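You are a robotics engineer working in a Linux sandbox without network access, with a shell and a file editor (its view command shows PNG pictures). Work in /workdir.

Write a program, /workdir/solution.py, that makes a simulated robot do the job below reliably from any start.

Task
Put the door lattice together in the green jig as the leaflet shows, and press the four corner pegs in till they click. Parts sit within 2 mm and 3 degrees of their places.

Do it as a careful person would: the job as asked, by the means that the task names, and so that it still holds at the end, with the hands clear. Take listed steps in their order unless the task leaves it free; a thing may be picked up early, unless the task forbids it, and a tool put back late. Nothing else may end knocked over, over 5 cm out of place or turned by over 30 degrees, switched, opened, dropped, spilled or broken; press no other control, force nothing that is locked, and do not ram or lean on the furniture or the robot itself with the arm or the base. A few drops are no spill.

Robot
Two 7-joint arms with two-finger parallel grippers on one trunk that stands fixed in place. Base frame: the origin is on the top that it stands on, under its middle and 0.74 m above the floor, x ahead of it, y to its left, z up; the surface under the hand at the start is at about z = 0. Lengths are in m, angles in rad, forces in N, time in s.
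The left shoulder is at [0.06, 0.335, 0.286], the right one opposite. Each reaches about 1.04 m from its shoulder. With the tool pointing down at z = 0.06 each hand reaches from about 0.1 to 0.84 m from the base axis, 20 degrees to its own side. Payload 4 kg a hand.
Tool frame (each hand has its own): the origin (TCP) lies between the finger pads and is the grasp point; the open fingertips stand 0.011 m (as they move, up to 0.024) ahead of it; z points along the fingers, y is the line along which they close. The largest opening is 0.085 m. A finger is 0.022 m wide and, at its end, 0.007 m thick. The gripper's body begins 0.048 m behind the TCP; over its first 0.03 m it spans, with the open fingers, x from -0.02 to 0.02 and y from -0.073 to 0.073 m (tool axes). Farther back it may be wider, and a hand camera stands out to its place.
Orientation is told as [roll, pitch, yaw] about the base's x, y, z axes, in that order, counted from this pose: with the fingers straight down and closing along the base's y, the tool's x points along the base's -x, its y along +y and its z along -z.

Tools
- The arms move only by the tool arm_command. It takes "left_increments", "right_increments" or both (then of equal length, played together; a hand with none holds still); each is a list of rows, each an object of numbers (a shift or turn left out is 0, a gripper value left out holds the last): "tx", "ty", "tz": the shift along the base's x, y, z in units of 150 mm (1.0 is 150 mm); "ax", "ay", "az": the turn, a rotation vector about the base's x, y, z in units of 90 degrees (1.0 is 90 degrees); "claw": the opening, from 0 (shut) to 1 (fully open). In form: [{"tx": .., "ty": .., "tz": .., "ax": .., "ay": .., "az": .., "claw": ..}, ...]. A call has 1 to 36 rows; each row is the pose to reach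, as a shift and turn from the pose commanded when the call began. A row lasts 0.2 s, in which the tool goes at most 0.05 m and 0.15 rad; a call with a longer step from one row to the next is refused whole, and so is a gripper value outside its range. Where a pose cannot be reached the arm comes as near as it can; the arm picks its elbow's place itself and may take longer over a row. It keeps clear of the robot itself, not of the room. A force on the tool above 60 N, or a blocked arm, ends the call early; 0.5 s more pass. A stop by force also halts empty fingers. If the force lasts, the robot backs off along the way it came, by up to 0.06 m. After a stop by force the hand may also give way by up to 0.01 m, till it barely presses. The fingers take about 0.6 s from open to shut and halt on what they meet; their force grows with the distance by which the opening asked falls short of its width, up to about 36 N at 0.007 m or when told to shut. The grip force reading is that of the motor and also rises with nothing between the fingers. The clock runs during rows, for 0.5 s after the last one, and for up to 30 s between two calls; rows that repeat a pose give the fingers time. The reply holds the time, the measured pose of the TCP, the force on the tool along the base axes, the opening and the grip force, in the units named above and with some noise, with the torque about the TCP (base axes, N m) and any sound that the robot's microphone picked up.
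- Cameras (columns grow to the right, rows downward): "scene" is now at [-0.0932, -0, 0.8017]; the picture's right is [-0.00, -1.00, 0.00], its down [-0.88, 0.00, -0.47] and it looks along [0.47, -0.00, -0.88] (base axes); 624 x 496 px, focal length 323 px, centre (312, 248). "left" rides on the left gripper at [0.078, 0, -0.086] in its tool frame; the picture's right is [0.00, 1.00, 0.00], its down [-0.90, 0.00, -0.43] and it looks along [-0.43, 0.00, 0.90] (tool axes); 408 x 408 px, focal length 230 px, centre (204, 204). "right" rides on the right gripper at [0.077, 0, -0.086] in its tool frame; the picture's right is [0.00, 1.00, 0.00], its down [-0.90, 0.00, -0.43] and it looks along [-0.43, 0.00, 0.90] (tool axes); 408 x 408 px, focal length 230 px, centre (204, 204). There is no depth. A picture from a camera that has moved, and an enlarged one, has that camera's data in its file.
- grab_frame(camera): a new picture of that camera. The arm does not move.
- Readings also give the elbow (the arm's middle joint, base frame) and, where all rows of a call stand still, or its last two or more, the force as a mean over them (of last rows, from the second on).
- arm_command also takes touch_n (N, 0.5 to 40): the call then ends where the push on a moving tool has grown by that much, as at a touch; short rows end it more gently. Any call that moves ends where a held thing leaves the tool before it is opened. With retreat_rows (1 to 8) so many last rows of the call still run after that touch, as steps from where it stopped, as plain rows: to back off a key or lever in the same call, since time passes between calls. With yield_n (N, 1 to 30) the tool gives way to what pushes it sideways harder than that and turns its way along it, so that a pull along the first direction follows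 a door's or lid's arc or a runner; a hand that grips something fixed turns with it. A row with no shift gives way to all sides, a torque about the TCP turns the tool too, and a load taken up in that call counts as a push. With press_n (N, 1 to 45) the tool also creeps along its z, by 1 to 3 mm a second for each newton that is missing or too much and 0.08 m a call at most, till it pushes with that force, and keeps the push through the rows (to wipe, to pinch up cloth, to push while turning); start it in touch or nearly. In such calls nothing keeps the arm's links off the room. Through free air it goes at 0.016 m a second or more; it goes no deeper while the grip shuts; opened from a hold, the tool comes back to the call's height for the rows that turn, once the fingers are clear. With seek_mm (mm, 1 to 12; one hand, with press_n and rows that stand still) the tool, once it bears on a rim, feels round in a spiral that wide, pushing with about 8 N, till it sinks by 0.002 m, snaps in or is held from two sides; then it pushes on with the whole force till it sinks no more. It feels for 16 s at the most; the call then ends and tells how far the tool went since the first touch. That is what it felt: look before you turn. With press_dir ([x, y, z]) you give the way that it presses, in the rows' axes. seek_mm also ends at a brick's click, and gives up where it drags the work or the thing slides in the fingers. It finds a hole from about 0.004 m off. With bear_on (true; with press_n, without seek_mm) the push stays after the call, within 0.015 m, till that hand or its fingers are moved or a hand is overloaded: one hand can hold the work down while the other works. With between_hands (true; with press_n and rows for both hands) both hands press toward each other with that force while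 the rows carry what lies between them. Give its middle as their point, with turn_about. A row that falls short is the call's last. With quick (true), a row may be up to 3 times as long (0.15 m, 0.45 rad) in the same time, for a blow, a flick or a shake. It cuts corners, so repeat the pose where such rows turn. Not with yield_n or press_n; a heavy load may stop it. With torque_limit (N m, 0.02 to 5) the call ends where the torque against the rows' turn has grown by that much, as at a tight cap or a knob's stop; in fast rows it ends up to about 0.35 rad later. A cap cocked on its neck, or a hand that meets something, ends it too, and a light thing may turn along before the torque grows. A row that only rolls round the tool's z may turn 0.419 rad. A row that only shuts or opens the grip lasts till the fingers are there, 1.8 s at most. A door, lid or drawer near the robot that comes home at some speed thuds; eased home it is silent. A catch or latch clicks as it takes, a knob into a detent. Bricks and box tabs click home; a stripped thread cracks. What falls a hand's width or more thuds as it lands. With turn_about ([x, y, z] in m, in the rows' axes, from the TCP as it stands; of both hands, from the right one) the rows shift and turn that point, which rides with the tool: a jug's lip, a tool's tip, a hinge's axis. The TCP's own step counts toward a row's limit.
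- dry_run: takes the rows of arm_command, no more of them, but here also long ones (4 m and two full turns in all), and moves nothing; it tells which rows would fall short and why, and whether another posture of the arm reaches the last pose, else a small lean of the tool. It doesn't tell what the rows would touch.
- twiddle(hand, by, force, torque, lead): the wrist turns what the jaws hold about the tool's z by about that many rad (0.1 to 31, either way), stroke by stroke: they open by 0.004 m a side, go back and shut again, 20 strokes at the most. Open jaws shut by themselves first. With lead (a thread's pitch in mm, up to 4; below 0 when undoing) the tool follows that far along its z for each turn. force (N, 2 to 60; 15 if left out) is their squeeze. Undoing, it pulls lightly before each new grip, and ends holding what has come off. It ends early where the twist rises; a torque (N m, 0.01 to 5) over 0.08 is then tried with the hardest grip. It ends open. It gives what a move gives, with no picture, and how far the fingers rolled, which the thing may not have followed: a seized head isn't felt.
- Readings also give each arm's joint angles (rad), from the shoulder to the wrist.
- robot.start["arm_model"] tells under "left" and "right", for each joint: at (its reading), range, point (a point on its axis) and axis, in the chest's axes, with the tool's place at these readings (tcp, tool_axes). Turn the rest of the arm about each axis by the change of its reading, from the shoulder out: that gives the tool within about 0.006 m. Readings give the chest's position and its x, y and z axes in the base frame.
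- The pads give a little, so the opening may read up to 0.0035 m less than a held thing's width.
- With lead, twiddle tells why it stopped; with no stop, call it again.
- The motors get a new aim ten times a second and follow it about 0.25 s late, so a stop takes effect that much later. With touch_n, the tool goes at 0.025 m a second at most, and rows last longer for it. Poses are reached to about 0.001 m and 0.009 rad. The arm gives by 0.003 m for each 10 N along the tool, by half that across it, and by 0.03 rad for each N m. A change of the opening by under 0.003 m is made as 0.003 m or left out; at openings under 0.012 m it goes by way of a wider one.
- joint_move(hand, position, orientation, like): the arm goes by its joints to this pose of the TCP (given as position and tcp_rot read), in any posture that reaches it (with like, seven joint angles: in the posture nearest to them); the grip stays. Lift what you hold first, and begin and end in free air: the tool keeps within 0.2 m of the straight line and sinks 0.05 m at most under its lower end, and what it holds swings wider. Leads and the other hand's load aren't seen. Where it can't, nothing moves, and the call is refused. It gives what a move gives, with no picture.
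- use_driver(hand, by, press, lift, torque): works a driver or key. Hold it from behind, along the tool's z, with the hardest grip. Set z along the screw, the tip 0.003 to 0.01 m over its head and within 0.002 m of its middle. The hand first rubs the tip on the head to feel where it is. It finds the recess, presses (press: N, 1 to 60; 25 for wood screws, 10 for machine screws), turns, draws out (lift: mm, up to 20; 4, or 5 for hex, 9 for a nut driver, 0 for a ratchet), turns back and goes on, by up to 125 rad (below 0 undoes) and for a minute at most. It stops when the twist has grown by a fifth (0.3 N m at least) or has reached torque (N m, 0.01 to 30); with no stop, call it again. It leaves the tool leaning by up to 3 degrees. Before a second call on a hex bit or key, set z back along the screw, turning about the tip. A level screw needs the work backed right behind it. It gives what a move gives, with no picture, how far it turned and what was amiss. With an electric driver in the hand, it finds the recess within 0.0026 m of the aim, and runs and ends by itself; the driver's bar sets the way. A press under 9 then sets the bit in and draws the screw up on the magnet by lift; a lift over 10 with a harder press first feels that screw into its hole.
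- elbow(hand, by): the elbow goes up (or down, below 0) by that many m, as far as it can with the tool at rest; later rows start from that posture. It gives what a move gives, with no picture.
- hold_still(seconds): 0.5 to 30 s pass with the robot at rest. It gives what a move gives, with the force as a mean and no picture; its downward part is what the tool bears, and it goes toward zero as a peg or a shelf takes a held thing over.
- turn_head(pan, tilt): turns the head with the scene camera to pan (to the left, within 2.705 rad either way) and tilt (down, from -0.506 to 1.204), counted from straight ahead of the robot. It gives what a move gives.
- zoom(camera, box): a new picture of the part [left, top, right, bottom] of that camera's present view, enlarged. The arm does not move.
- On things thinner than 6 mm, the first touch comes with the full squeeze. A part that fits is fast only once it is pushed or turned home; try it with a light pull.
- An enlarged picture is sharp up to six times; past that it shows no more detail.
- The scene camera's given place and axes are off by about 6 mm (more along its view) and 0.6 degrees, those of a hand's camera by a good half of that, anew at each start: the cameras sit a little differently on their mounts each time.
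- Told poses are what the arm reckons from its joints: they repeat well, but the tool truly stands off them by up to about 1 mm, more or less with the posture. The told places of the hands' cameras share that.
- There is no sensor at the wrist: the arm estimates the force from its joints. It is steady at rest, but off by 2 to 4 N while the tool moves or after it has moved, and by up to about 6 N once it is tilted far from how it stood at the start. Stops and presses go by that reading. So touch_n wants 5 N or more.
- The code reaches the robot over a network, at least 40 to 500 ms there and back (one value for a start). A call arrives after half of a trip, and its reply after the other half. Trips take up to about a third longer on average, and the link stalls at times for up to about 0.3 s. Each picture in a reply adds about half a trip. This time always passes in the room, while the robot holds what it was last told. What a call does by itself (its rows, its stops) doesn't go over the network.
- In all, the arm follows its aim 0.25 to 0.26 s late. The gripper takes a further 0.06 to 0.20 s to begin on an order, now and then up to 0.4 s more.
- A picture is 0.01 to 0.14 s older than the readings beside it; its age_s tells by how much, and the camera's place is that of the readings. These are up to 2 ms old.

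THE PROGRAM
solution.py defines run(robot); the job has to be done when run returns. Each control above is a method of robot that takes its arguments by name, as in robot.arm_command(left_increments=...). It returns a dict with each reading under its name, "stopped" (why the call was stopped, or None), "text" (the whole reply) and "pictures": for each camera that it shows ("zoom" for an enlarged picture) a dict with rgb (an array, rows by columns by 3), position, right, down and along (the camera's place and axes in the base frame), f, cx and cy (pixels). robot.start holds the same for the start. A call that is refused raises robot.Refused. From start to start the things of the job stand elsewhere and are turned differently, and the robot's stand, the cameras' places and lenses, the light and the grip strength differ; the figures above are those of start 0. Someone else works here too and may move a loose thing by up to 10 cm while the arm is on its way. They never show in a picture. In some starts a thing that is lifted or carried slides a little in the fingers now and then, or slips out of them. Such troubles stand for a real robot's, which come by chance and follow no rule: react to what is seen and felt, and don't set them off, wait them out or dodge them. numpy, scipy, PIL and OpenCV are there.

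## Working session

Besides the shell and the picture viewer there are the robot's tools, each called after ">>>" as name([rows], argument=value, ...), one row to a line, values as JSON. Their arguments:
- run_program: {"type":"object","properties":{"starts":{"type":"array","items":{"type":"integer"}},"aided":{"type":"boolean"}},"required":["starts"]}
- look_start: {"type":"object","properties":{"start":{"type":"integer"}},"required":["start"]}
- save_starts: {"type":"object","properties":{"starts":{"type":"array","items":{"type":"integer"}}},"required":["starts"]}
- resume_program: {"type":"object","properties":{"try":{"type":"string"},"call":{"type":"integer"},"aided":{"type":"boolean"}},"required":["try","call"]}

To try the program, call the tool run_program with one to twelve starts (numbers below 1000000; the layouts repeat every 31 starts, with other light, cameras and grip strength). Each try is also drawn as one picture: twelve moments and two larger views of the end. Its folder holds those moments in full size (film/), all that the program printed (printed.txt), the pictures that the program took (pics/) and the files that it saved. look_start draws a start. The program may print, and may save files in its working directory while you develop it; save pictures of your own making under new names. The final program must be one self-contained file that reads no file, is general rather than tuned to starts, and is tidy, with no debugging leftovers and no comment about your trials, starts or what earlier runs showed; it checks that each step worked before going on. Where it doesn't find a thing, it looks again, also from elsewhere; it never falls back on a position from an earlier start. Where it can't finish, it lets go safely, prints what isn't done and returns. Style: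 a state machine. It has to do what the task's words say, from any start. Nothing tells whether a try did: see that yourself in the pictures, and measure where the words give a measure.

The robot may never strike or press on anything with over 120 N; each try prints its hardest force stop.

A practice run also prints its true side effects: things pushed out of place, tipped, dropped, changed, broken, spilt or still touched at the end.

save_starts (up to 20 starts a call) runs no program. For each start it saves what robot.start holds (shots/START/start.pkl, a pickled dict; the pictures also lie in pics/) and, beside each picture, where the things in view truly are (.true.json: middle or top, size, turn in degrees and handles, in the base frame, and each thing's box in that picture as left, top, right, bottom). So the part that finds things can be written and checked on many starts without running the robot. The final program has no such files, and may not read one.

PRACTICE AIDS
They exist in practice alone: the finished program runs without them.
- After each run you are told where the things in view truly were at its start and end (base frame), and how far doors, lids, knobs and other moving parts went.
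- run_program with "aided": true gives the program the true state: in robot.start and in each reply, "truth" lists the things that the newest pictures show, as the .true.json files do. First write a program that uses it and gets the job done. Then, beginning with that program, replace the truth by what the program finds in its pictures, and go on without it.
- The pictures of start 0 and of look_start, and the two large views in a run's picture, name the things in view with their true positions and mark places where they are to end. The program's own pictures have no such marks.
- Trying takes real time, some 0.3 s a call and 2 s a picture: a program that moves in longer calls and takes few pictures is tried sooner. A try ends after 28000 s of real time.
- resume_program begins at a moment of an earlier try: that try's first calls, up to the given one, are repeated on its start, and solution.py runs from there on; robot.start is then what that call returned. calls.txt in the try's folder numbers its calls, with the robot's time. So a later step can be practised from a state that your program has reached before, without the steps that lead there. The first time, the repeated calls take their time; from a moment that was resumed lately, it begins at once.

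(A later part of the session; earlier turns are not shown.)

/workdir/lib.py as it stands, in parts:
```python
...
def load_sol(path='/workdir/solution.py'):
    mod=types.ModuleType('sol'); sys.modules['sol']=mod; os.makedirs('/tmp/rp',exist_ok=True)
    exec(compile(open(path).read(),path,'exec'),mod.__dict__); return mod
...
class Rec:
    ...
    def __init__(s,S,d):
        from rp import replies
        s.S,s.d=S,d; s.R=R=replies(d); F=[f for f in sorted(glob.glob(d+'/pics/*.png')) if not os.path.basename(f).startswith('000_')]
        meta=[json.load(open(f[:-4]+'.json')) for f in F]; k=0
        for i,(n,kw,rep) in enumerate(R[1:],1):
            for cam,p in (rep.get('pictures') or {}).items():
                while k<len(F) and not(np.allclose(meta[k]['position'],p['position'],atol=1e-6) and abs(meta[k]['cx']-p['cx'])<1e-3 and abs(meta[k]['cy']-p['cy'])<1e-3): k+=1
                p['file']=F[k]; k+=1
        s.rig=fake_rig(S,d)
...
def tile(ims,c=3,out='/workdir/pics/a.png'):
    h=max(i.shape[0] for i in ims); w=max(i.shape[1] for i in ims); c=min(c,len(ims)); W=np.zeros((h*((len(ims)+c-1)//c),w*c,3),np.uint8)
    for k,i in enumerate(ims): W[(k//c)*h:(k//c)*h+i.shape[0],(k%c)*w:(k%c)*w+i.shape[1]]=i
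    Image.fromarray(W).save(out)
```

```bash
cd /workdir; echo ==63; grep -E "measure peg|   press|heard|STATE (press_peg|inspect)" runs/017_start63/log.txt | sed -E 's/.*(heard[^]]*).*/\1/' | cut -c1-150; echo ==62;  grep -E "measure peg|   press|STATE (press_peg|inspect)|TROUBLE.*peg" runs/017_start62/log.txt | cut -c1-150; grep -B3 "out of reach" runs/017_start6[28]/log.txt | cut -c1-200
```

```text
==63
STATE press_peg t 722 tries 1
   measure peg [118. -88.  30.] [0.45 0.37 8.83 0.03 0.18 8.83] [ 0.23  0.15  0.64 16.62 22.72  0.  ] 1.00 62
heard: snap', "stopped in row 11 (right hand): the force on the tool changed by as much as was asked; the commanded pose now lies on the row's line, a
   press 14 -0.7471548792545996 [ 0.4   0.61 -0.75] [1.7, -1.1, 0.1] 1
   measure peg [118. -88.  30.] [0.31 0.38 0.16 0.13 0.08 0.16] [ 0.25  0.15  0.71 17.08 22.77  0.  ] 1.00 60
STATE press_peg t 770 tries 1
   measure peg [118.  88.  30.] [-0.1  -0.21  6.36 -0.33 -0.32  6.36] [ 0.09  0.28  0.7  25.72 13.57  0.  ] 1.00 61
   press 14 3.144796940733954 [-0.21  0.39  3.14] [1.4, -0.8, 0.2] 1
heard: snap', "stopped in row 8 (right hand): the force on the tool changed by as much as was asked; the commanded pose now lies on the row's line, as
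   press 28 0.9447969407339607 [0.49 1.29 0.94] [2.8, 0.3, -1.6] 2
   measure peg [118.  88.  30.] [-0.2  -0.33 -0.18  0.29 -0.29 -0.18] [ 0.08  0.29  0.75 25.62 12.63  0.  ] 1.00 61
STATE press_peg t 817 tries 1
   measure peg [-118.  -88.   30.] [ 0.12  0.24  6.75 -0.2  -0.15  6.75] [ 0.18  0.22  0.67 21.81 18.15  0.  ] 0.98 62
heard: snap', "stopped in row 10 (right hand): the force on the tool changed by as much as was asked; the commanded pose now lies on the row's line, a
   press 14 1.6639719992952995 [-0.35 -0.04  1.66] [2.4, -0.6, -0.7] 3
   measure peg [-118.  -88.   30.] [ 0.12  0.33  1.13  0.04 -0.03  1.13] [ 0.18  0.23  0.7  21.88 18.2   0.  ] 1.00 60
STATE press_peg t 905 tries 2
   measure peg [-118.   88.   30.] [-0.06  0.07  5.09 -0.05 -0.22  5.09] [ 0.12  0.25  0.65 24.69 14.42  0.  ] 1.00 62
   press 14 2.7994960839266003 [ 1.12 -0.86  2.8 ] [0.9, 0.4, 0.7] 3
heard: snap', "stopped in row 8 (left hand): the force on the tool changed by as much as was asked; the commanded pose now lies on the row's line, as 
   press 28 -1.9005039160733954 [ 0.32 -0.86 -1.9 ] [-0.1, 1.2, 3.0] 4
   measure peg [-118.   88.   30.] [ 0.19 -0.33 -0.54 -0.06 -0.22 -0.54] [ 0.12  0.26  0.7  24.59 14.55  0.  ] 1.00 63
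STATE inspect t 916 tries 0
   measure peg [118. -88.  30.] [ 0.14 -0.07  0.3   0.23 -0.08  0.3 ] [ 0.32  0.33  0.68 29.24 29.11  0.  ] 0.92 38
   measure peg [118.  88.  30.] [ 0.03 -0.01  0.78  0.12 -0.04  0.78] [ 0.37  0.29  0.92 28.53 29.6   0.  ] 0.88 32
   measure peg [-118.  -88.   30.] [ 0.07 -0.01  1.06  0.22  0.07  1.06] [ 0.27  0.31  0.63 29.01 27.67  0.  ] 0.86 36
   measure peg [-118.   88.   30.] [-0.05  0.05 -0.08 -0.13  0.24 -0.08] [ 0.31  0.29  0.63 28.5  28.72  0.  ] 0.86 42
==62
TROUBLE a corner peg slipped out of the fingers
STATE press_peg t 1060 tries 2
   measure peg [118.  88.  30.] [-0.02 -0.07  6.22 -0.07 -0.32  6.22] [ 0.11  0.27  0.67 25.47 14.81  0.  ] 1.00 60
   press 14 4.360167341556184 [0.22 0.81 4.36] [-1.1, -0.4, 1.0] 0
   press 28 -0.5398326584438173 [ 0.32  0.01 -0.54] [-0.7, -0.4, 1.6] 1
   measure peg [118.  88.  30.] [-0.12 -0.31 -0.01  0.18 -0.24 -0.01] [ 0.11  0.27  0.69 24.84 14.25  0.  ] 1.00 60
TROUBLE a corner peg slipped out of the fingers
STATE press_peg t 1298 tries 5
   measure peg [118. -88.  30.] [ 0.26  0.36  5.61 -0.17  0.18  5.61] [ 0.24  0.16  0.62 17.33 22.92  0.  ] 1.00 62
   press 14 3.9353737511211433 [0.06 1.   3.94] [-1.2, -0.9, -0.2] 1
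   press 28 0.23537375112114844 [-0.04  0.9   0.24] [-1.6, -1.5, 1.7] 2
   measure peg [118. -88.  30.] [ 0.2   0.34  0.15  0.05 -0.04  0.14] [ 0.25  0.16  0.68 17.67 22.95  0.  ] 0.98 60
STATE press_peg t 1433 tries 2
   measure peg [-118.  -88.   30.] [-0.32 -0.16  8.84  0.15 -0.24  8.84] [ 0.26  0.12  0.61 14.41 25.19  0.  ] 1.00 62
   press 14 4.303759542355734 [0.   0.14 4.3 ] [-1.3, -1.4, 2.6] 2
   press 28 -0.09624045764426714 [ 0.9   0.44 -0.1 ] [-0.8, -1.6, 4.0] 3
   measure peg [-118.  -88.   30.] [-0.31 -0.09  0.42  0.07 -0.08  0.41] [ 0.28  0.12  0.66 14.69 25.39  0.  ] 1.00 59
TROUBLE a corner peg slipped out of the fingers
   measure peg [-118.   88.   30.] [-0.   -0.02  1.19 -0.01 -0.04  1.19] [ 0.39  0.39  1.71 29.92 29.96  0.  ] 0.12 74
TROUBLE a corner peg does not lie as it seemed to
   measure peg [-118.   88.   30.] [ 0.   -0.04  0.99 -0.   -0.05  0.99] [ 0.39  0.38  1.72 29.89 29.96  0.  ] 0.12 74
TROUBLE a corner peg does not lie as it seemed to
   measure peg [-118.   88.   30.] [-0.    0.    4.74 -0.    0.01  4.74] [ 0.39  0.4   1.75 29.98 29.97  0.  ] 0.07 74
STATE press_peg t 1823 tries 6
   measure peg [-118.   88.   30.] [-0.04 -0.05  5.8  -0.29 -0.24  5.8 ] [ 0.09  0.28  0.65 25.7  13.08  0.  ] 1.00 61
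   press 14 2.9328736086910028 [0.59 1.13 2.93] [-0.6, -2.4, 1.8] 3
   press 28 -0.9671263913089978 [ 0.49  1.23 -0.97] [-0.1, -1.9, 3.9] 4
   measure peg [-118.   88.   30.] [-0.04 -0.23 -0.14 -0.01 -0.21 -0.14] [ 0.09  0.28  0.67 25.63 13.2   0.  ] 1.00 60
STATE inspect t 1833 tries 0
   measure peg [118.  88.  30.] [-0.01 -0.04  0.38  0.04 -0.02  0.38] [ 0.39  0.33  1.62 28.59 29.78  0.  ] 0.91 22
   measure peg [118. -88.  30.] [ 0.07 -0.07  0.69  0.12 -0.13  0.68] [ 0.32  0.32  0.73 29.22 29.08  0.  ] 1.00 36
   measure peg [-118.  -88.   30.] [-0.04 -0.12 -0.28 -0.03 -0.23 -0.28] [ 0.28  0.31  0.73 28.84 28.09  0.  ] 0.94 35
   measure peg [-118.   88.   30.] [-0.05 -0.1  -0.26 -0.2  -0.21 -0.26] [ 0.31  0.3   0.59 28.71 28.93  0.  ] 0.98 42
runs/017_start62/log.txt-   errand left darkD(281,491,9 q0.97) carry [  0. -44.  21.] cost 1.45 open 24 [177.14 -25.     0.  ] [ 1.27  0.   24.77]
runs/017_start62/log.txt-STATE approach t 744 tries 5
runs/017_start62/log.txt-   travel left [258.09 576.8  150.73] [-152.86   10.      0.  ] 25 miss 43.0 None
runs/017_start62/log.txt:TROUBLE the left hand did not get to its pose (out of reach)
--
runs/017_start68/log.txt-   errand right railU(340,311,9 q0.98) carry [ 0. 88. 21.] cost 1.37 open 32 [-1.28  0.    0.  ] [-42.     0.    20.44]
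runs/017_start68/log.txt-STATE take t 200 tries 2
runs/017_start68/log.txt-   travel left [100.1 655.1 260.9] [180.   0.   0.] 21 miss 160.2 None
runs/017_start68/log.txt:TROUBLE the left hand did not get to its pose (out of reach)
```

```bash
cd /workdir && cat > t33.py <<'E'
# the last hand pictures of each run (the inspection), side by side
from lib import *
S=load_sol(); ims=[]
for d in sys.argv[1:]:
    fs=[f for f in sorted(glob.glob(d+'/pics/*.png')) if f.endswith(('left.png','right.png'))][-4:]
    for f in fs:
        im=np.array(Image.open(f).convert('RGB')).astype(float); im=(255*np.clip(im*1.5/255,0,1)**.85).astype(np.uint8); im=cv2.resize(im[:330],None,fx=1.1,fy=1.1,interpolation=cv2.INTER_CUBIC)
        cv2.putText(im,d[-11:],(5,15),0,0.5,(255,255,0)); ims.append(im)
tile(ims,4)
E
python3 t33.py runs/017_start62 runs/017_start63 runs/017_start76
```

```text
(no output)
```

View /workdir/pics/a.png

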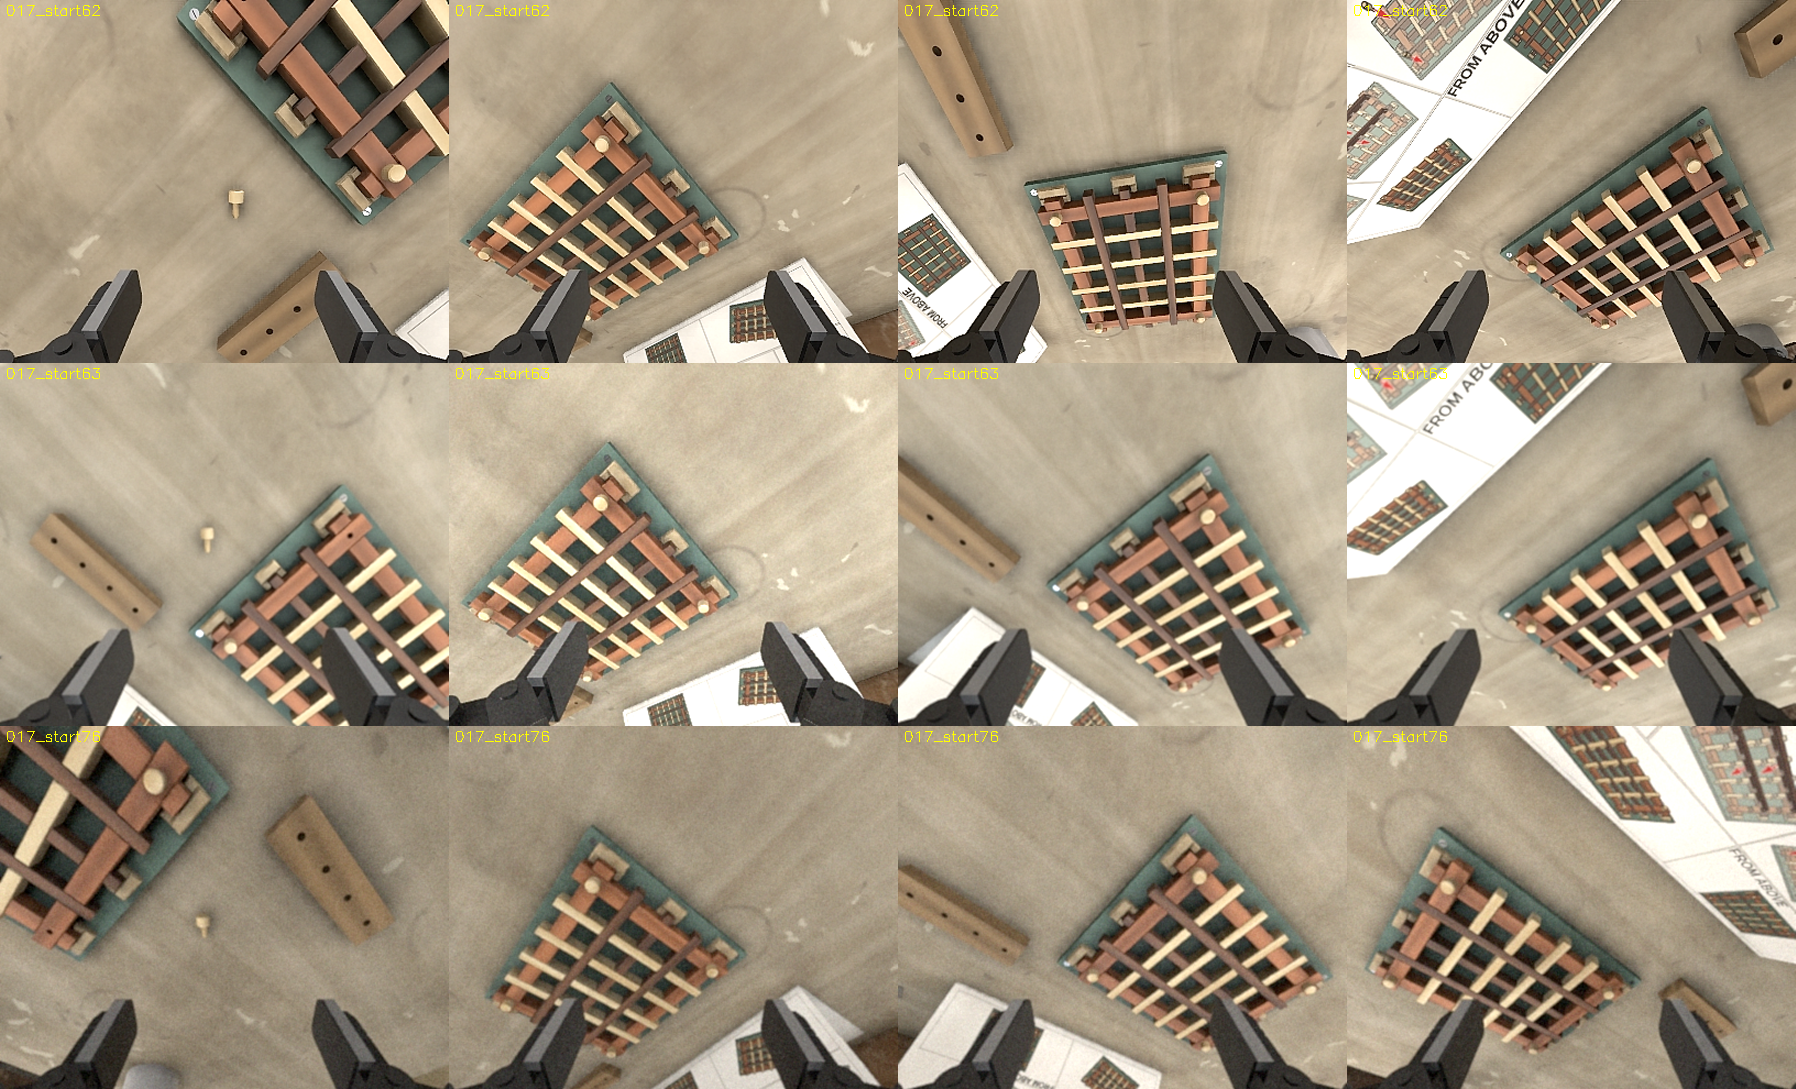

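```bash
cd /workdir && ls && wc -l src/*.py && cat src/z_dev.py && cat build.py
```

```text
build.py
dev.py
e1.py
ed.py
lib.py
o1.txt
o2.txt
o3.txt
old
pics
replay.py
rp.py
runs
sheet.py
shots
solution.py
src
start0
t1.py
t10.py
t11.py
t12.py
t13.py
t14.py
t15.py
t16.py
t17.py
t18.py
t19.py
t2.py
t20.py
t21.py
t22.py
t23.py
t24.py
t25.py
t26.py
t27.py
t28.py
t29.py
t3.py
t30.py
t31.py
t32.py
t33.py
t4.py
t5.py
t6.py
t7.py
t8.py
t9.py
   144 src/a_geom.py
   169 src/b_shapes.py
   253 src/c_vision.py
   366 src/d_detect.py
   305 src/e_arm.py
   119 src/f_bench.py
   256 src/g_plan.py
   597 src/h_job.py
    59 src/z_dev.py
  2268 total


import pickle, os
np.set_printoptions(precision=2, suppress=True, linewidth=200)
_LOG = None
def log(*a):
    global _LOG
    if _LOG is None: _LOG = open('log.txt', 'w')
    print(*a, file=_LOG, flush=True)
def show(view, things, name): pass
def desc(t):
    z = t.pose[2, 2]; st = 'U' if z > .7 else 'D' if z < -.7 else 'S'
    return f"{t.kind}{st}({t.middle[0]*1000:.0f},{t.middle[1]*1000:.0f},{t.middle[2]*1000:.0f} q{t.quality:.2f})"
class dev_wrap:
    def __init__(self, robot):
        self._r = robot; self.start = robot.start; self.Refused = robot.Refused; self._n = 0
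        self._f = open('replies.pkl', 'wb'); self._put('start', {}, dict(robot.start))
    def _put(self, name, kw, rep):
        rep = dict(rep)
        if rep.get('pictures'): rep['pictures'] = {k: {a: b for a, b in p.items() if a != 'rgb'} for k, p in rep['pictures'].items()}
        pickle.dump((name, kw, rep), self._f); self._f.flush()
    def __getattr__(self, name):
        def call(**kw):
            self._n += 1
            rep = getattr(self._r, name)(**kw); self._put(name, kw, rep)
            if name in ('grab_frame', 'zoom'): log('   pic', self._n, name)
            elif rep.get('stopped') or 'sound' in rep.get('text', '') or 'heard' in rep.get('text', ''): log('   call', self._n, name, '|', rep.get('stopped'), '|', [l for l in rep['text'].split('\n') if not l.startswith(('left_', 'right_', 'chest', 'head', 't:'))])
            return rep
        return call
RESUME = None
def save_state(job):
    b = job.bench; allp = [p for s in b.steps for p in s]
    pickle.dump(dict(jig=b.calibrated, walls=[(t.kind, t.pose) for t in b.walls], loose=[(t.kind, t.pose) for t in b.loose], filled=[allp.index(p) for p in b.filled],
        cams=[(c.correction, c.table_colour) for c in (job.rig.camera, job.rig.arms[0].camera, job.rig.arms[1].camera)], readings={k: v for k, v in job.rig.readings.items() if k != 'pictures'}),
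        open('state%d.pkl' % job.rig.robot._n, 'wb'))
    log('   saved', job.rig.robot._n)
def load_state(job):
    if not RESUME: return None
    d = pickle.load(open(RESUME, 'rb')); b = job.bench = Bench(d['jig'], [Thing(*t) for t in d['walls']])
    allp = [p for s in b.steps for p in s]; b.filled = [allp[i] for i in d['filled']]; b.loose = [Thing(*t) for t in d['loose']]
    for c, v in zip((job.rig.camera, job.rig.arms[0].camera, job.rig.arms[1].camera), d['cams']): c.correction, c.table_colour = v
    job.rig.call('hold_still', seconds=0.5)
    return job.survey
DROP_RATE = 0.25
DROP_KINDS = ('rail', 'dark', 'stile', 'pale', 'peg')
_drops = dict(rng=None, n=0)
def dev_drop(job, arm, poses):
    if not (DROP_RATE and arm.held and poses and len(poses) > 8 and arm.held.kind in DROP_KINDS): return
    if _drops['rng'] is None: _drops['rng'] = np.random.default_rng(int(job.rig.robot.start['left_position'][0] * 1e4) + int(job.rig.robot.start['right_position'][2] * 1e4))
    rng = _drops['rng']; u, v = rng.random(2)
    if u > DROP_RATE / (1 + job.tries // 3): return
    k = int(3 + v * (min(len(poses), 30) - 4)); base = arm.tool; rows = []
    for i, T in enumerate(poses[:k + 2]):
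        turn = turn_of(T @ inverse(base))
        if np.linalg.norm(turn) > 2.9: break
        rows.append(dict(zip(("tx", "ty", "tz", "ax", "ay", "az"), map(float, [*(T[:3, 3] - base[:3, 3]) / 0.15, *turn / (math.pi / 2)]))))
    rows[-3]['claw'] = float((arm.gap + 0.004 + 0.008 * rng.random()) / FULL_GAP)
    job.rig.call('arm_command', **{f'{arm.name}_increments': rows}); log('   DEVDROP', arm.held.kind, arm.load[0].middle * 1000)
    arm.grip(0); raise Trouble('dev drop kept')
import glob,sys
final=len(sys.argv)>1 and sys.argv[1]=='final'
s=''.join(open(f).read() for f in sorted(glob.glob('/workdir/src/*.py')) if not(final and 'z_dev' in f))
if final: s=''.join(l for l in s.splitlines(True) if '#DEV' not in l)
open('/workdir/solution.py','w').write(s); compile(s,'solution.py','exec'); print(len(s.splitlines()),'lines')
```

```bash
cd /workdir && sed -n 1,420p src/h_job.py
```

```text
# ---------------------------------------------------------------- the job

MOST_TRIES = 30
HEAD_POSES = ((0.0, 1.086), (0.0, 0.9), (0.35, 1.0), (-0.35, 1.0))
CALIBRATION_POSES = ((200, 0, 0.1, 0.22), (110, 20, 0.12, 0.2), (20, 0, -0.06, 0.22), (60, 0, -0.08, 0.12))
SEARCH_SPOTS = [np.array([x, side * y, 0]) for x, y in ((0.2, 0.5), (0.42, 0.45), (0.5, 0.15), (0.2, 0.17), (0.02, 0.55))
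                for side in (-1, 1)]


class Job:
    """The state machine: each state is a method that returns the next state, or None at the end."""

    def __init__(self, robot):
        self.rig = Rig(robot)
        self.arm, self.bench, self.setup = self.rig.arms[0], None, self.prepare
        self.errand = self.deliver = self.place = self.goal = self.gripped = self.due = None
        self.first_views, self.confirmed, self.suspects, self.searches = [], [], [], None
        self.laid, self.missed = [], []
        self.tries = self.presses = self.inspections = 0

    def run(self):
        state = self.prepare
        state = load_state(self) or state  #DEV
        while state:
            log('STATE', state.__name__, 't %.0f' % self.rig.readings['t'], 'tries', self.tries)  #DEV
            try:
                state = state()
            except (Trouble, self.rig.robot.Refused) as trouble:
                print(f"Setback: {trouble}")
                log('TROUBLE', trouble)  #DEV
                self.suspects += getattr(trouble, "spots", [])
                self.tries += 1
                state = self.recover if self.tries <= MOST_TRIES else self.finish

    # -- moves and looks

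    def park(self, arm):
        if apart(arm.tool, arm.parking) > 0.02:
            self.travel(arm, arm.parking, FULL_GAP, alone=False)
            if abs(arm.read("joint angles")[2]) > 0.3:
                arm.repose(arm.parking)

    def travel(self, arm, goal, gap=None, alone=True):
        """Take a hand to a pose in free air; if it is to work alone, the other one is parked first."""
        if alone:
            self.park(self.rig.other(arm))
        poses = route(arm, goal, self.bench)
        dev_drop(self, arm, poses)  #DEV
        stopped = arm.play(poses, gap) if poses else "no way leads there"
        log('   travel', arm.name, goal[:3, 3] * 1000, angles_of(goal) / DEG, len(poses or []), 'miss %.1f' % (apart(arm.tool, goal) * 1000), stopped)  #DEV
        if stopped or apart(arm.tool, goal) > 4 * MM:
            arm.mishaps.append(goal)
            raise Trouble(f"the {arm.name} hand did not get to its pose ({stopped or 'out of reach'})")

    def look(self, points, offsets, yaw, first=None):
        """A picture of the points by a hand that can see them all, as a list that is empty if neither can."""
        first = first or self.arm
        for arm in (first, self.rig.other(first)):
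            for tool in itertools.islice(vantages(arm, points, offsets, yaw, self.bench.walls), 6):
                self.park(self.rig.other(arm))
                if route(arm, tool, self.bench):
                    self.travel(arm, tool, FULL_GAP)
                    arm.straighten()
                    return [arm.view()]
        return []

    def look_at_patch(self, spot, half, offsets):
        arm = max(self.rig.arms, key=lambda arm: arm.side * spot[1])
        patch = [(spot[0] + dx, spot[1] + dy, 0) for dx in (-half, half) for dy in (-half, half)]
        return self.look(patch, np.array(offsets), arm.side * 150 * DEG, arm)

    def sight_lattice(self, points, across):
        """Views of points of the lattice from two sides, each with the jig's pose in it."""
        yaw = angles_of(self.arm.tool)[0]
        return self.bench.sightings([view for side in (1, -1) for view in self.look(points, [0.2 * UP + side * 0.11 * across], yaw)])

    def tool_goal(self, lift=0.0):
        return shifted(self.bench.jig @ self.goal @ inverse(self.arm.held.pose), UP * lift)

    def bring(self, goals, lift=0.0):
        """Take the held thing to that much above the easiest goal to which a way leads. Returns that goal, or None."""
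        arm = self.arm
        self.park(self.rig.other(arm))
        for _ in range(8):
            _, goal = best_goal(arm, arm.tool, arm.held, arm.gap, goals, self.bench.everything)
            if goal is None:
                break
            tool = shifted(goal @ inverse(arm.held.pose), UP * lift)
            if route(arm, tool, self.bench):
                self.travel(arm, tool)
                return goal
            log('   no way', tool[:3, 3] * 1000, angles_of(tool) / DEG)  #DEV
            arm.mishaps.append(shifted(tool, -UP * lift))
            goals = [other for other in goals if other is not goal]
        return None

    def peg_has_turned(self, view, limit=0.06):
        """Whether the held peg has turned in the fingers by more than the limit; it is then taken to sit as it is seen."""
        arm, head, leeway = self.arm, pose((0, 0, PEG_HEAD / 2 * MM)), ([1.5 * MM, MM, 2 * MM, 0.01, 0.1, 0], 5 * MM)
        start = arm.load[0].pose
        peg, _ = refine(arm.load[0], [view], self.bench.built, *leeway)
        log('   turned', (turn_of(inverse(start) @ peg.pose), peg.quality))  #DEV
        if peg.quality > 0.6 and abs(turn_of(inverse(start) @ peg.pose)[1]) < limit:
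            return False
        guesses = [Thing("peg", start @ head @ pose(turn=(0, tilt, 0)) @ inverse(head)) for tilt in np.arange(-4, 5) / 4]
        peg = likeliest(guesses, [view], self.bench.built, *leeway)
        arm.held = peg.seen_from(inverse(arm.tool)) if peg else arm.held
        return True

    def measure_held(self, view):
        """Fit the held part to a view from its hand. False if it has slid too far to go on with."""
        arm, start = self.arm, self.gripped
        if start.kind == "peg" and self.peg_has_turned(view):
            return False
        into = inverse(view.eye) @ arm.tool
        sight = Sight(view, start.body, lambda values: into @ moved(start.pose, values), self.bench.built)
        free = fit([sight], [4 * MM, 1.5 * MM, 3 * MM, 0.01, 0.06, 0.015], (8 * MM, 4 * MM, 2 * MM, MM))
        spread = [MM, 1.5 * MM, MM, 0.01, 0.04, 0.01] if start.kind == "peg" else [4 * MM, 1.5 * MM, 0.4 * MM, 0.005, 0.005, 0.015]
        result = fit([sight], spread, (6 * MM, 3 * MM, 1.5 * MM, 0.8 * MM))
        log('   free', free.values * 1000, free.doubt * 1000, '%.2f' % free.support, free.count)  #DEV
        log('   held', result.values * 1000, result.doubt * 1000, '%.2f' % result.support, result.count)  #DEV
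        slid = abs(free.values[2]) > 4 * MM or abs(free.values[4]) > (0.15 if start.kind == "peg" else 0.06)
        arm.held = Thing(start.kind, moved(start.pose, free.values if slid else result.values))
        show(view, arm.load, 'held')  #DEV
        return not slid and result.support > 0.6 and result.doubt[0] < 1.5 * MM

    def on_top(self, point):
        """Choose the hand that can best set its shut fingertips, or their lower edge, on a point. Returns its pose there."""
        options = []
        for arm, turn, tilt in itertools.product(self.rig.arms, range(-150, 181, 30), (0, 14, -14, 25, -25)):
            tool = pinch(point, angles_of(arm.tool)[0] + turn * DEG, tilt * DEG, 0, 0, -np.sign(tilt) * FINGER_HALF)
            options.append((arm.effort(tool) + abs(turn) / 200 + abs(tilt) / 15 + 0.7 * (arm is not self.arm), arm, tool))
        _, self.arm, tool = min(options, key=lambda option: option[0])
        return tool

    def tops(self, place):
        """The points at which a part that is in its place can be pressed."""
        part = place.seen_from(self.bench.jig)
        return [part.middle + UP * PEG_HEAD * MM] if part.kind == "peg" else part.spine(-0.044, 2) + UP * HEIGHT / 2 * MM

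    def press_down(self, place, forces):
        """Press a part with the shut fingertips, with one force after the other till it clicks."""
        clicks = self.rig.clicks
        for point in self.tops(place):
            tool, arm = self.on_top(point), self.arm
            self.travel(arm, shifted(tool, UP * 0.02), 0.0)
            for force in forces:
                if self.rig.clicks == clicks:
                    above = arm.lower(shifted(tool, -0.03 * UP), force, 0.003) - 0.03
                    log('   press', force, above * 1000, (arm.tool[:3, 3] - tool[:3, 3]) * 1000, arm.read('contact_force'), self.rig.clicks)  #DEV
            arm.line(tool @ pose((0, 0, -0.045)))

    def accept(self):
        """Count the place as filled. The state that checks it stays due till the part has passed or failed."""
        self.bench.filled.append(self.place)
        self.due, self.presses = self.press_peg if self.place.kind == "peg" else self.check, 0

    def leave(self):
        """Let go of the part in its place, and go on to check it."""
        self.arm.let_go(self.arm.gap + RELEASE)
        self.accept()
        self.arm.rise(0.04)
        return self.due

    def reject(self):
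        """Count the place of the part last put in as empty again."""
        self.bench.filled.remove(self.place)
        self.due = None

    def succeed(self):
        self.tries, self.searches, self.due, self.laid = 0, None, None, []
        for arm in self.rig.arms:
            arm.mishaps, arm.holds = [], []
        return self.choose

    # -- states: getting to know the table

    def prepare(self):
        """Clear the head's view, and find the jig and the leaflet."""
        for arm in self.rig.arms:
            arm.repose(arm.parking)
        for pan, tilt in HEAD_POSES:
            self.rig.call("turn_head", pan=pan, tilt=tilt)
            self.first_views = self.rig.scene_views()
            learn_table_colour(self.first_views)
            jig = find_jig(self.first_views)
            leaflet = jig is not None and find_leaflet(self.first_views, jig)
            if leaflet:
                self.bench, self.setup = Bench(jig, self.rig.posts + [leaflet]), self.calibrate
                return self.calibrate
        raise Trouble("the jig and the leaflet were not found")

    def calibrate(self):
        """Learn from the jig how each camera sits on its mount."""
        bench = self.bench
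        for arm in self.rig.arms:
            views = []
            for yaw, tilt, aside, height in CALIBRATION_POSES:
                tool = stance(bench.jig[:3, 3] + [0, arm.side * aside, height], arm.side * yaw * DEG, tilt * DEG)
                self.park(self.rig.other(arm))
                if route(arm, tool, bench):
                    self.travel(arm, tool, FULL_GAP)
                    views.append(arm.view())
            if len(views) < 2:
                raise Trouble(f"the {arm.name} hand cannot get over the jig")
            learn_table_colour(views)
            jig, result = calibrate(views, bench.jig)
            log('   calib', jig[:3, 3] * 1000, '%.4f' % heading(jig), result.values[:6] * 1000, result.doubt * 1000, result.support)  #DEV
            if result.support < 0.5:
                raise Trouble(f"the {arm.name} camera does not show the jig clearly")
            bench.calibrated = bench.jig = jig
        calibrate(self.first_views, bench.jig, hold_jig=True)
        bench.update(self.first_views)
        log('   loose', *map(desc, bench.loose))  #DEV
        self.setup = None
        return self.choose

    def survey(self):
        """Look over the whole table from the head."""
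        for arm in self.rig.arms:
            self.park(arm)
        views = self.rig.scene_views()
        self.bench.update(views)
        self.confirmed = []
        log('   loose', *map(desc, self.bench.loose))  #DEV
        for view in views: show(view, self.bench.loose, 'survey')  #DEV
        return self.choose

    def search(self):
        """A part is missing: look from the head, then with the hands at one patch of the table after the other."""
        if self.searches is None:
            self.searches = [(spot, False) for spot in SEARCH_SPOTS] + [(spot, True) for spot in [self.bench.jig[:3, 3]] + SEARCH_SPOTS]
            return self.survey
        if not self.searches:
            print(f"No {NAMES[self.bench.open_places()[0].kind]} was found that can be taken.")
            return self.finish
        spot, from_all_sides = self.searches.pop(0)
        if from_all_sides:
            self.suspects.append(spot)
            return self.comb
        views = self.look_at_patch(spot, 0.1, [(0.05, 0, 0.3), (0.15, 0, 0.3)])
        self.confirmed = self.bench.update(views) if views else []
        log('   seen', *map(desc, self.confirmed))  #DEV
        for view in views: show(view, self.bench.loose, 'search')  #DEV
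        return self.choose

    def comb(self):
        """Look from four sides at a spot where a part may lie astray, or may have got into its place after all."""
        bench, spot = self.bench, self.suspects[0]
        views = [view for dx, dy in ((1, 0), (0, 1), (-1, 0), (0, -1))
                 for view in self.look_at_patch(spot, 0.11, [(0.1 * dx, 0.11 * dy, 0.27)])]
        self.suspects.pop(0)
        if self.place in bench.open_places() and math.dist(self.place.seen_from(bench.jig).middle[:2], spot[:2]) < 0.1:
            aside, proud = bench.measure(self.place, bench.sightings(views))
            if aside < 2 * MM and proud < (14 if self.place.kind == "peg" else 1.5) * MM:
                self.suspects.clear()
                self.accept()
                return self.due
        if len(views) > 1:
            bench.jig = bench.calibrated
            bench.track(views)
            self.confirmed = find_astray(views, spot, bench.everything)
            bench.loose += self.confirmed
            log('   astray', spot * 1000, len(views), *map(desc, self.confirmed))  #DEV
            for view in views: show(view, bench.loose, 'comb')  #DEV
            self.suspects = [other for other in self.suspects if not self.confirmed and math.dist(other[:2], spot[:2]) > 0.08]
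        return self.choose

    # -- states: fetching a part

    def ways_to_fetch(self, parts, places):
        """Errands, each with the state that follows the grip, that bring a part in: straight, or by way of the table."""
        bench, arms = self.bench, self.rig.arms
        ways = [(errand, self.carry) for thing in parts if (errand := errand_into(bench, arms, thing, places))]
        if not any(errand.cost < 3 for errand, _ in ways):
            for thing in parts:
                errand = best_errand(bench, arms, thing, handy_goals(bench, arms, thing, places))
                if not errand and thing.kind == "peg":
                    errand = best_errand(bench, arms, thing, goals_on_table(bench, thing))
                if errand:
                    errand.cost += 2.5
                    ways.append((errand, self.lay_down))
        return ways

    def ways_to_turn(self, bars, place):
        """Errands that turn a bar which has the wrong side up by passing it from hand to hand."""
        ways = []
        for bar, arm in itertools.product(bars, self.rig.arms):
            if not right_way_up(bar, place):
                if errand := best_errand(self.bench, [arm], bar, goals_to_pass(self.bench, arm, bar, place)):
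                    errand.cost += 4 * abs(bar.pose[2, 2])
                    ways.append((errand, self.hand_over))
        return ways

    def choose(self):
        """Pick the next part, the hand and the grasp. Whatever lies astray is dealt with first."""
        save_state(self)  #DEV
        bench, strays = self.bench, self.bench.strays
        bench.jig = bench.calibrated
        places = [place for k, place in enumerate(bench.open_places()) if k == 0 or place.kind == "peg"]
        if self.tries > MOST_TRIES:
            return self.finish
        if self.suspects:
            return self.comb
        if strays:
            ways = self.ways_to_fetch(strays, places) if len(strays) == 1 else []
            if not ways and (errand := best_errand(bench, self.rig.arms, strays[0], goals_on_table(bench, strays[0]))):
                ways = [(errand, self.lay_down)]
        elif places:
            parts = [thing for thing in bench.loose if thing.kind == places[0].kind]
            ways = self.ways_to_fetch(parts, places)
            if not ways and (len(parts) >= bench.wanted.count(places[0].kind) or self.searches == []):
                ways = self.ways_to_turn(parts, places[0])
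        else:
            return self.inspect
        if not ways:
            return self.open_up if strays else self.search
        self.errand, self.deliver = min(ways, key=lambda way: way[0].cost - (way[0].thing in self.confirmed))
        self.arm, self.place = self.errand.arm, self.errand.place
        log('   errand', self.arm.name, desc(self.errand.thing), self.deliver.__name__, self.place and self.place.middle * 1000, 'cost %.2f open %.0f' % (self.errand.cost, self.errand.opening * 1000), angles_of(self.errand.grasp.tool) / DEG, (inverse(self.errand.grasp.tool) @ self.errand.thing.pose)[:3, 3] * 1000)  #DEV
        return self.take if self.errand.thing in self.confirmed else self.approach

    def open_up(self):
        """The fingers have no room round a stray: have a lattice bar beside it taken out, or leave it be."""
        bench, stray = self.bench, self.bench.strays[0]
        bars, bare = [place for place in bench.filled if place in bench.steps[3] + bench.steps[4]], copy.copy(bench)
        bare.filled = [place for place in bench.filled if place not in bars]
        if bars and best_errand(bare, self.rig.arms, stray, goals_on_table(bench, stray)):
            bar = min(bars, key=lambda bar: (bar.kind == "pale", clearance(stray.corners, [bar.seen_from(bench.jig)], 1.0)))
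            bench.filled.remove(bar)
            bench.loose.append(bar.seen_from(bench.jig))
        else:
            print(f"A {NAMES[stray.kind]} lies where it cannot be taken.")
            bench.loose.remove(stray)
            bench.walls.append(stray)
        return self.choose

    def approach(self):
        """Look at the chosen part and its neighbours, a bar from its side."""
        self.tries += 1
        thing = self.errand.thing
        aside = np.cross(UP, thing.pose[:3, 0]) * 0.1 if thing.kind in BARS else flat(0, 0, 0, self.tries)[:3, 0] * 0.02
        height = UP * (0.24 + 0.03 * (self.tries % 3))
        views = self.look(thing.spine(0.015), [height + aside, height - aside], angles_of(self.errand.grasp.tool)[0])
        self.confirmed = self.bench.update(views) if views else [thing]
        if thing.aloft and not any(other.aloft for other in self.confirmed):
            self.suspects.append(thing.middle)
        log('   seen', *map(desc, self.confirmed))  #DEV
        for view in views: show(view, self.bench.loose, 'approach')  #DEV
        return self.choose

    def take(self):
        """Look once more from just above the part, go down round it and grip it."""
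        arm, errand, thing, self.confirmed = self.arm, self.errand, self.errand.thing, []
        others = [other for other in self.bench.everything if other is not thing]
        up = thing.upward if thing.kind in BARS else UP
        self.travel(arm, shifted(errand.grasp.tool, up * 0.03), errand.opening)
        view = arm.view(thing.corners)
        fresh, result = follow(thing, [view], others)
        log('   pre', result.values * 1000, result.doubt * 1000, '%.2f' % result.support, result.count)  #DEV
        show(view, [fresh], 'take')  #DEV
        if result.support > 0.6 and (not self.place or result.doubt[:2].max() < 1.5 * MM):
            tool = fresh.pose @ inverse(thing.pose) @ errand.grasp.tool
            if room_to_take(self.bench, thing, tool, errand.opening) < errand.room - 0.7 * MM:
                thing.pose, self.confirmed = fresh.pose, [thing]
                self.tries += 1
                return self.choose
            arm.settle(shifted(tool, up * 0.018), 0.5 * MM)
            above = arm.lower(tool, 10)
            log('   down', above * 1000, apart(arm.tool, tool) * 1000, arm.read('contact_force'))  #DEV
            if above < 2 * MM and arm.take(fresh, errand.grasp.width, errand.opening):
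                self.bench.loose.remove(thing)
                self.gripped = arm.held
                return self.deliver
            for either in self.rig.arms:
                either.mishaps.append(tool)
            arm.rise(0.04)
        elif self.tries > 2:
            arm.mishaps.append(errand.grasp.tool)
        if thing.aloft:
            self.bench.loose.remove(thing)
            raise Trouble(f"a {NAMES[thing.kind]} does not lie as it seemed to", [thing.middle])
        return self.approach

    def hand_over(self):
        """Hold the bar out aslant, and have the other hand take it by its other two faces."""
        bench, giver, taker = self.bench, self.arm, self.rig.other(self.arm)
        if self.bring(goals_to_pass(bench, giver, giver.upright_load, bench.open_places()[0])) is None:
            return self.lay_down
        grasp = grasp_to_take_over(taker, giver.load[0], giver.tool, bench.everything)
        if grasp is None:
            return self.lay_down
        opening = grasp.width + PASSING_PLAY
        self.travel(taker, grasp.tool @ pose((0, 0, -0.05)), opening, alone=False)
        view = taker.view()
        bar, result = refine(giver.load[0], [view], giver.outfit[:1], [5 * MM, 2 * MM, 2 * MM, 0.01, 0.04, 0.04], 9 * MM)
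        log('   pass', result.values * 1000, result.doubt * 1000, '%.2f' % result.support, result.count)  #DEV
        show(view, [bar], 'pass')  #DEV
        tool = bar.pose @ inverse(giver.load[0].pose) @ grasp.tool
        if result.support > 0.5 and not taker.line(tool, 0.008, touch_n=12) and taker.take(bar, grasp.width, opening):
            giver.let_go(giver.gap + PASSING_PLAY)
            giver.back_off(0.06)
            self.arm = taker
        else:
            taker.back_off(0.06)
        return self.lay_down

    def lay_down(self):
        """Lay the held part on a free spot of the table, to take it afresh from there."""
        arm, bench, thing = self.arm, self.bench, self.arm.upright_load
        goal = self.bring(handy_goals(bench, self.rig.arms, thing, bench.open_places()), 0.03)
        if goal is None:
            goal = self.bring([goal for goal in goals_on_table(bench, thing)
                               if goal[0, 3] > 0.27 and all(apart(goal, earlier) > 0.03 for earlier in self.laid)], 0.03)
        if goal is None:
            goal = self.bring(free_poses(bench, thing, shifted(thing.pose, UP * (5 * MM - thing.corners[:, 2].min()))), 0.03)
        if goal is None:
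            raise Trouble("there is no free spot on the table")
```

```bash
cd /workdir && sed -n 420,600p src/h_job.py
```

```text
            raise Trouble("there is no free spot on the table")
        self.laid.append(goal)
        above = arm.lower(shifted(goal @ inverse(arm.held.pose), -4 * MM * UP), 7)
        log('   laid', above * 1000, arm.read('contact_force'))  #DEV
        bench.loose.append(laid_flat(Thing(thing.kind, goal)))
        arm.let_go(arm.gap + 2 * RELEASE)
        arm.rise(0.04)
        if above > 0.012:
            self.suspects.append(goal[:3, 3])
        return self.choose

    # -- states: putting a part in

    def carry(self):
        """Bring the part high over its place, and see how it and the jig stand to the hand's camera."""
        arm, bench, place = self.arm, self.bench, self.place
        goal = self.bring([bench.jig @ goal for goal in goals_in_jig(place)], 0.065 if place.kind in BARS else 0.045)
        if goal is None:
            return self.lay_down
        self.goal = inverse(bench.jig) @ goal
        view = arm.view() if place.kind in BARS else self.view_of_hole()
        if not self.measure_held(view):
            return self.lay_down
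        bench.locate_jig(view, arm.load, mark=bench.stile_under(place) if place.kind == "peg" else None)
        return self.seat if place.kind in BARS else self.insert

    def seat(self):
        """Aim from just above the place, lower the bar into its notches and let go."""
        arm = self.arm
        if hand_room(self.tool_goal(), arm.gap + RELEASE, self.bench.built) < MM:
            return self.lay_down
        arm.settle(self.tool_goal(0.026), MM)
        view = arm.view()
        if not self.measure_held(view):
            return self.lay_down
        self.bench.locate_jig(view, arm.load, 0.25)
        arm.settle(self.tool_goal(0.022))
        for sway in (0.8 * MM, 1.4 * MM, 2 * MM, 0):
            above = arm.lower(self.tool_goal(-3 * MM), 12) - 3 * MM
            log('   seat', above * 1000, (arm.tool[:3, 3] - self.tool_goal()[:3, 3]) * 1000, arm.read('contact_force'), arm.read('wrist_torque'))  #DEV
            if above < 1.5 * MM or not sway:
                break
            # The bar rides on a chamfer: circle with a light push till it slips in.
            arm.play([shifted(self.tool_goal(above - 4 * MM), sway * flat(0, 0, 0, turn)[:3, 0])
                      for turn in np.arange(12) * 60 * DEG] + [self.tool_goal(above - 2 * MM)])
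        if above > 4 * MM:
            arm.rise(0.04)
            raise Trouble(f"a {NAMES[self.place.kind]} does not go into its place", [arm.load[0].middle])
        return self.leave()

    def check(self):
        """See from both sides that the bar lies flush in its place; press it down if it stands proud."""
        place, placed = self.place, self.place.seen_from(self.bench.jig)
        aside, proud = self.bench.measure(place, self.sight_lattice(placed.spine(0.01), np.cross(UP, placed.pose[:3, 0])))
        if aside < 2.5 * MM and proud < (2.2 if self.presses else 1.5) * MM:
            return self.succeed()
        if aside < 2.5 * MM and proud < 0.01 and self.presses < 2:
            self.presses += 1
            self.press_down(place, [10 + 10 * self.presses])
            return self.check
        self.reject()
        raise Trouble(f"a {NAMES[place.kind]} does not lie in its place", [placed.middle])

    def view_of_hole(self):
        parts = self.arm.load + [self.place.seen_from(self.bench.jig)]
        return self.arm.view(np.vstack([part.corners for part in parts]))

    def insert(self):
        """Aim the peg's tip at its hole, start it in and let go. Feel for a hole that has been missed before."""
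        arm, bench = self.arm, self.bench

        def depth():
            return PEG_START - (arm.tool[2, 3] - self.tool_goal()[2, 3])

        arm.settle(self.tool_goal(PEG_START + 0.014), 0.5 * MM)
        bench.locate_jig(self.view_of_hole(), arm.load, 0.5, bench.stile_under(self.place))
        arm.settle(self.tool_goal(PEG_START + 3 * MM))
        arm.lower(self.tool_goal(), 7, 0.003)
        log('   insert', depth() * 1000, (arm.tool[:3, 3] - self.tool_goal()[:3, 3]) * 1000, arm.read('contact_force'))  #DEV
        if depth() < 2 * MM and self.place in self.missed:
            arm.play([arm.tool] * 3, press_n=8, seek_mm=3, press_dir=[0, 0, -1])
            log('   seek', depth() * 1000, arm.rig.readings['stopped'])  #DEV
            if self.peg_has_turned(self.view_of_hole(), 0.35):
                arm.rise(0.03)
                raise Trouble("a peg has turned in the fingers")
        for force in (12, 18):
            if 2 * MM < depth() < 6 * MM:
                arm.lower(shifted(arm.tool, UP * (depth() - PEG_START - 4 * MM)), force, 0.002)
                log('   deeper', depth() * 1000, (arm.tool[:3, 3] - self.tool_goal()[:3, 3]) * 1000, arm.read('contact_force'))  #DEV
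        if depth() < 4 * MM:
            self.missed.append(self.place)
            arm.rise(0.03)
            raise Trouble("a peg does not go into its hole")
        return self.leave()

    def gauge_peg(self):
        """How far the peg is off its hole and how far it stands proud, seen from the hand over it or else from two sides."""
        bench, view = self.bench, self.view_of_hole()
        bench.locate_jig(view, mark=bench.stile_under(self.place))
        errors = bench.measure(self.place, [(view, bench.jig)])
        if max(errors) == math.inf:
            errors = bench.measure(self.place, self.sight_lattice(self.tops(self.place), bench.jig[:3, 0]))
        return errors

    def press_peg(self):
        """Press the peg, harder and harder, till it clicks and is seen to be home."""
        tool, clicks = self.on_top(self.tops(self.place)[0]), self.rig.clicks
        self.travel(self.arm, tool @ pose((0, 0, -0.045)), 0.0)
        for turn, forces in enumerate(((14, 28, 40), (40, None), (None,), ())):
            aside, proud = self.gauge_peg()
            if proud < 1.8 * MM and (self.rig.clicks > clicks or turn > 1):
                return self.succeed()
            if aside > 2.5 * MM or not forces:
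                break
            self.press_down(self.place, forces)
        self.arm.mishaps.append(tool)
        self.reject()
        raise Trouble("a peg is not home in its hole", self.tops(self.place))

    # -- states: mishaps and the end

    def recover(self):
        """Get the hands clear and empty, and look again."""
        for arm in self.rig.arms:
            if arm.cramped:
                arm.rise(max(0.0, 0.24 - arm.tool[2, 3]))
                arm.repose(arm.tool)
            elif arm.tool[2, 3] < 0.09:
                arm.rise(0.04)
            if arm.held:
                self.arm = arm
                return self.lay_down
        return self.setup or self.due or (self.comb if self.suspects else self.survey)

    def faults(self):
        """The filled places whose parts are not seen to be home, from four sides."""
        jig = self.bench.jig
        corners = carry(jig, [(x, y, 0.03) for x in (-0.14, 0.14) for y in (-0.11, 0.11)])
        sightings = self.sight_lattice(corners, jig[:3, 0]) + self.sight_lattice(corners, jig[:3, 1])
        return [place for place in self.bench.filled if max(self.bench.measure(place, sightings)) > 2.2 * MM]

    def inspect(self):
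        """Look over the finished lattice, press down what stands proud, and fetch a top bar that has come out."""
        faults = self.faults()
        for place in faults:
            self.press_down(place, [30])
        faults = faults and self.faults()
        for place in faults:
            self.bench.filled.remove(place)
        self.inspections += 1
        if faults and self.inspections < 3 and all(place in self.bench.steps[4] for place in faults):
            self.suspects += [place.seen_from(self.bench.jig).middle for place in faults]
            return self.comb
        return self.finish

    def finish(self):
        """Let go safely, clear the hands, and tell what is not done."""
        for arm in sorted(self.rig.arms, key=lambda arm: not arm.held):
            with contextlib.suppress(Trouble, self.rig.robot.Refused):
                if arm.held:
                    arm.lower(shifted(arm.tool, -UP * (arm.load[0].corners[:, 2].min() + 3 * MM)), 7)
                    arm.let_go(arm.gap + RELEASE)
                    arm.rise(0.05)
                if self.bench:
                    self.park(arm)
        if self.due:
            self.reject()
        wanted = (self.bench or Bench(None, [])).wanted
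        if wanted:
            print("Not in place:", ", ".join(f"{wanted.count(kind)} x {NAMES[kind]}" for kind in dict.fromkeys(wanted)))
        else:
            print("The lattice is together and its pegs are home.")
        self.rig.scene_views()  #DEV


def run(robot):
    robot = dev_wrap(robot)  #DEV
    Job(robot).run()
```

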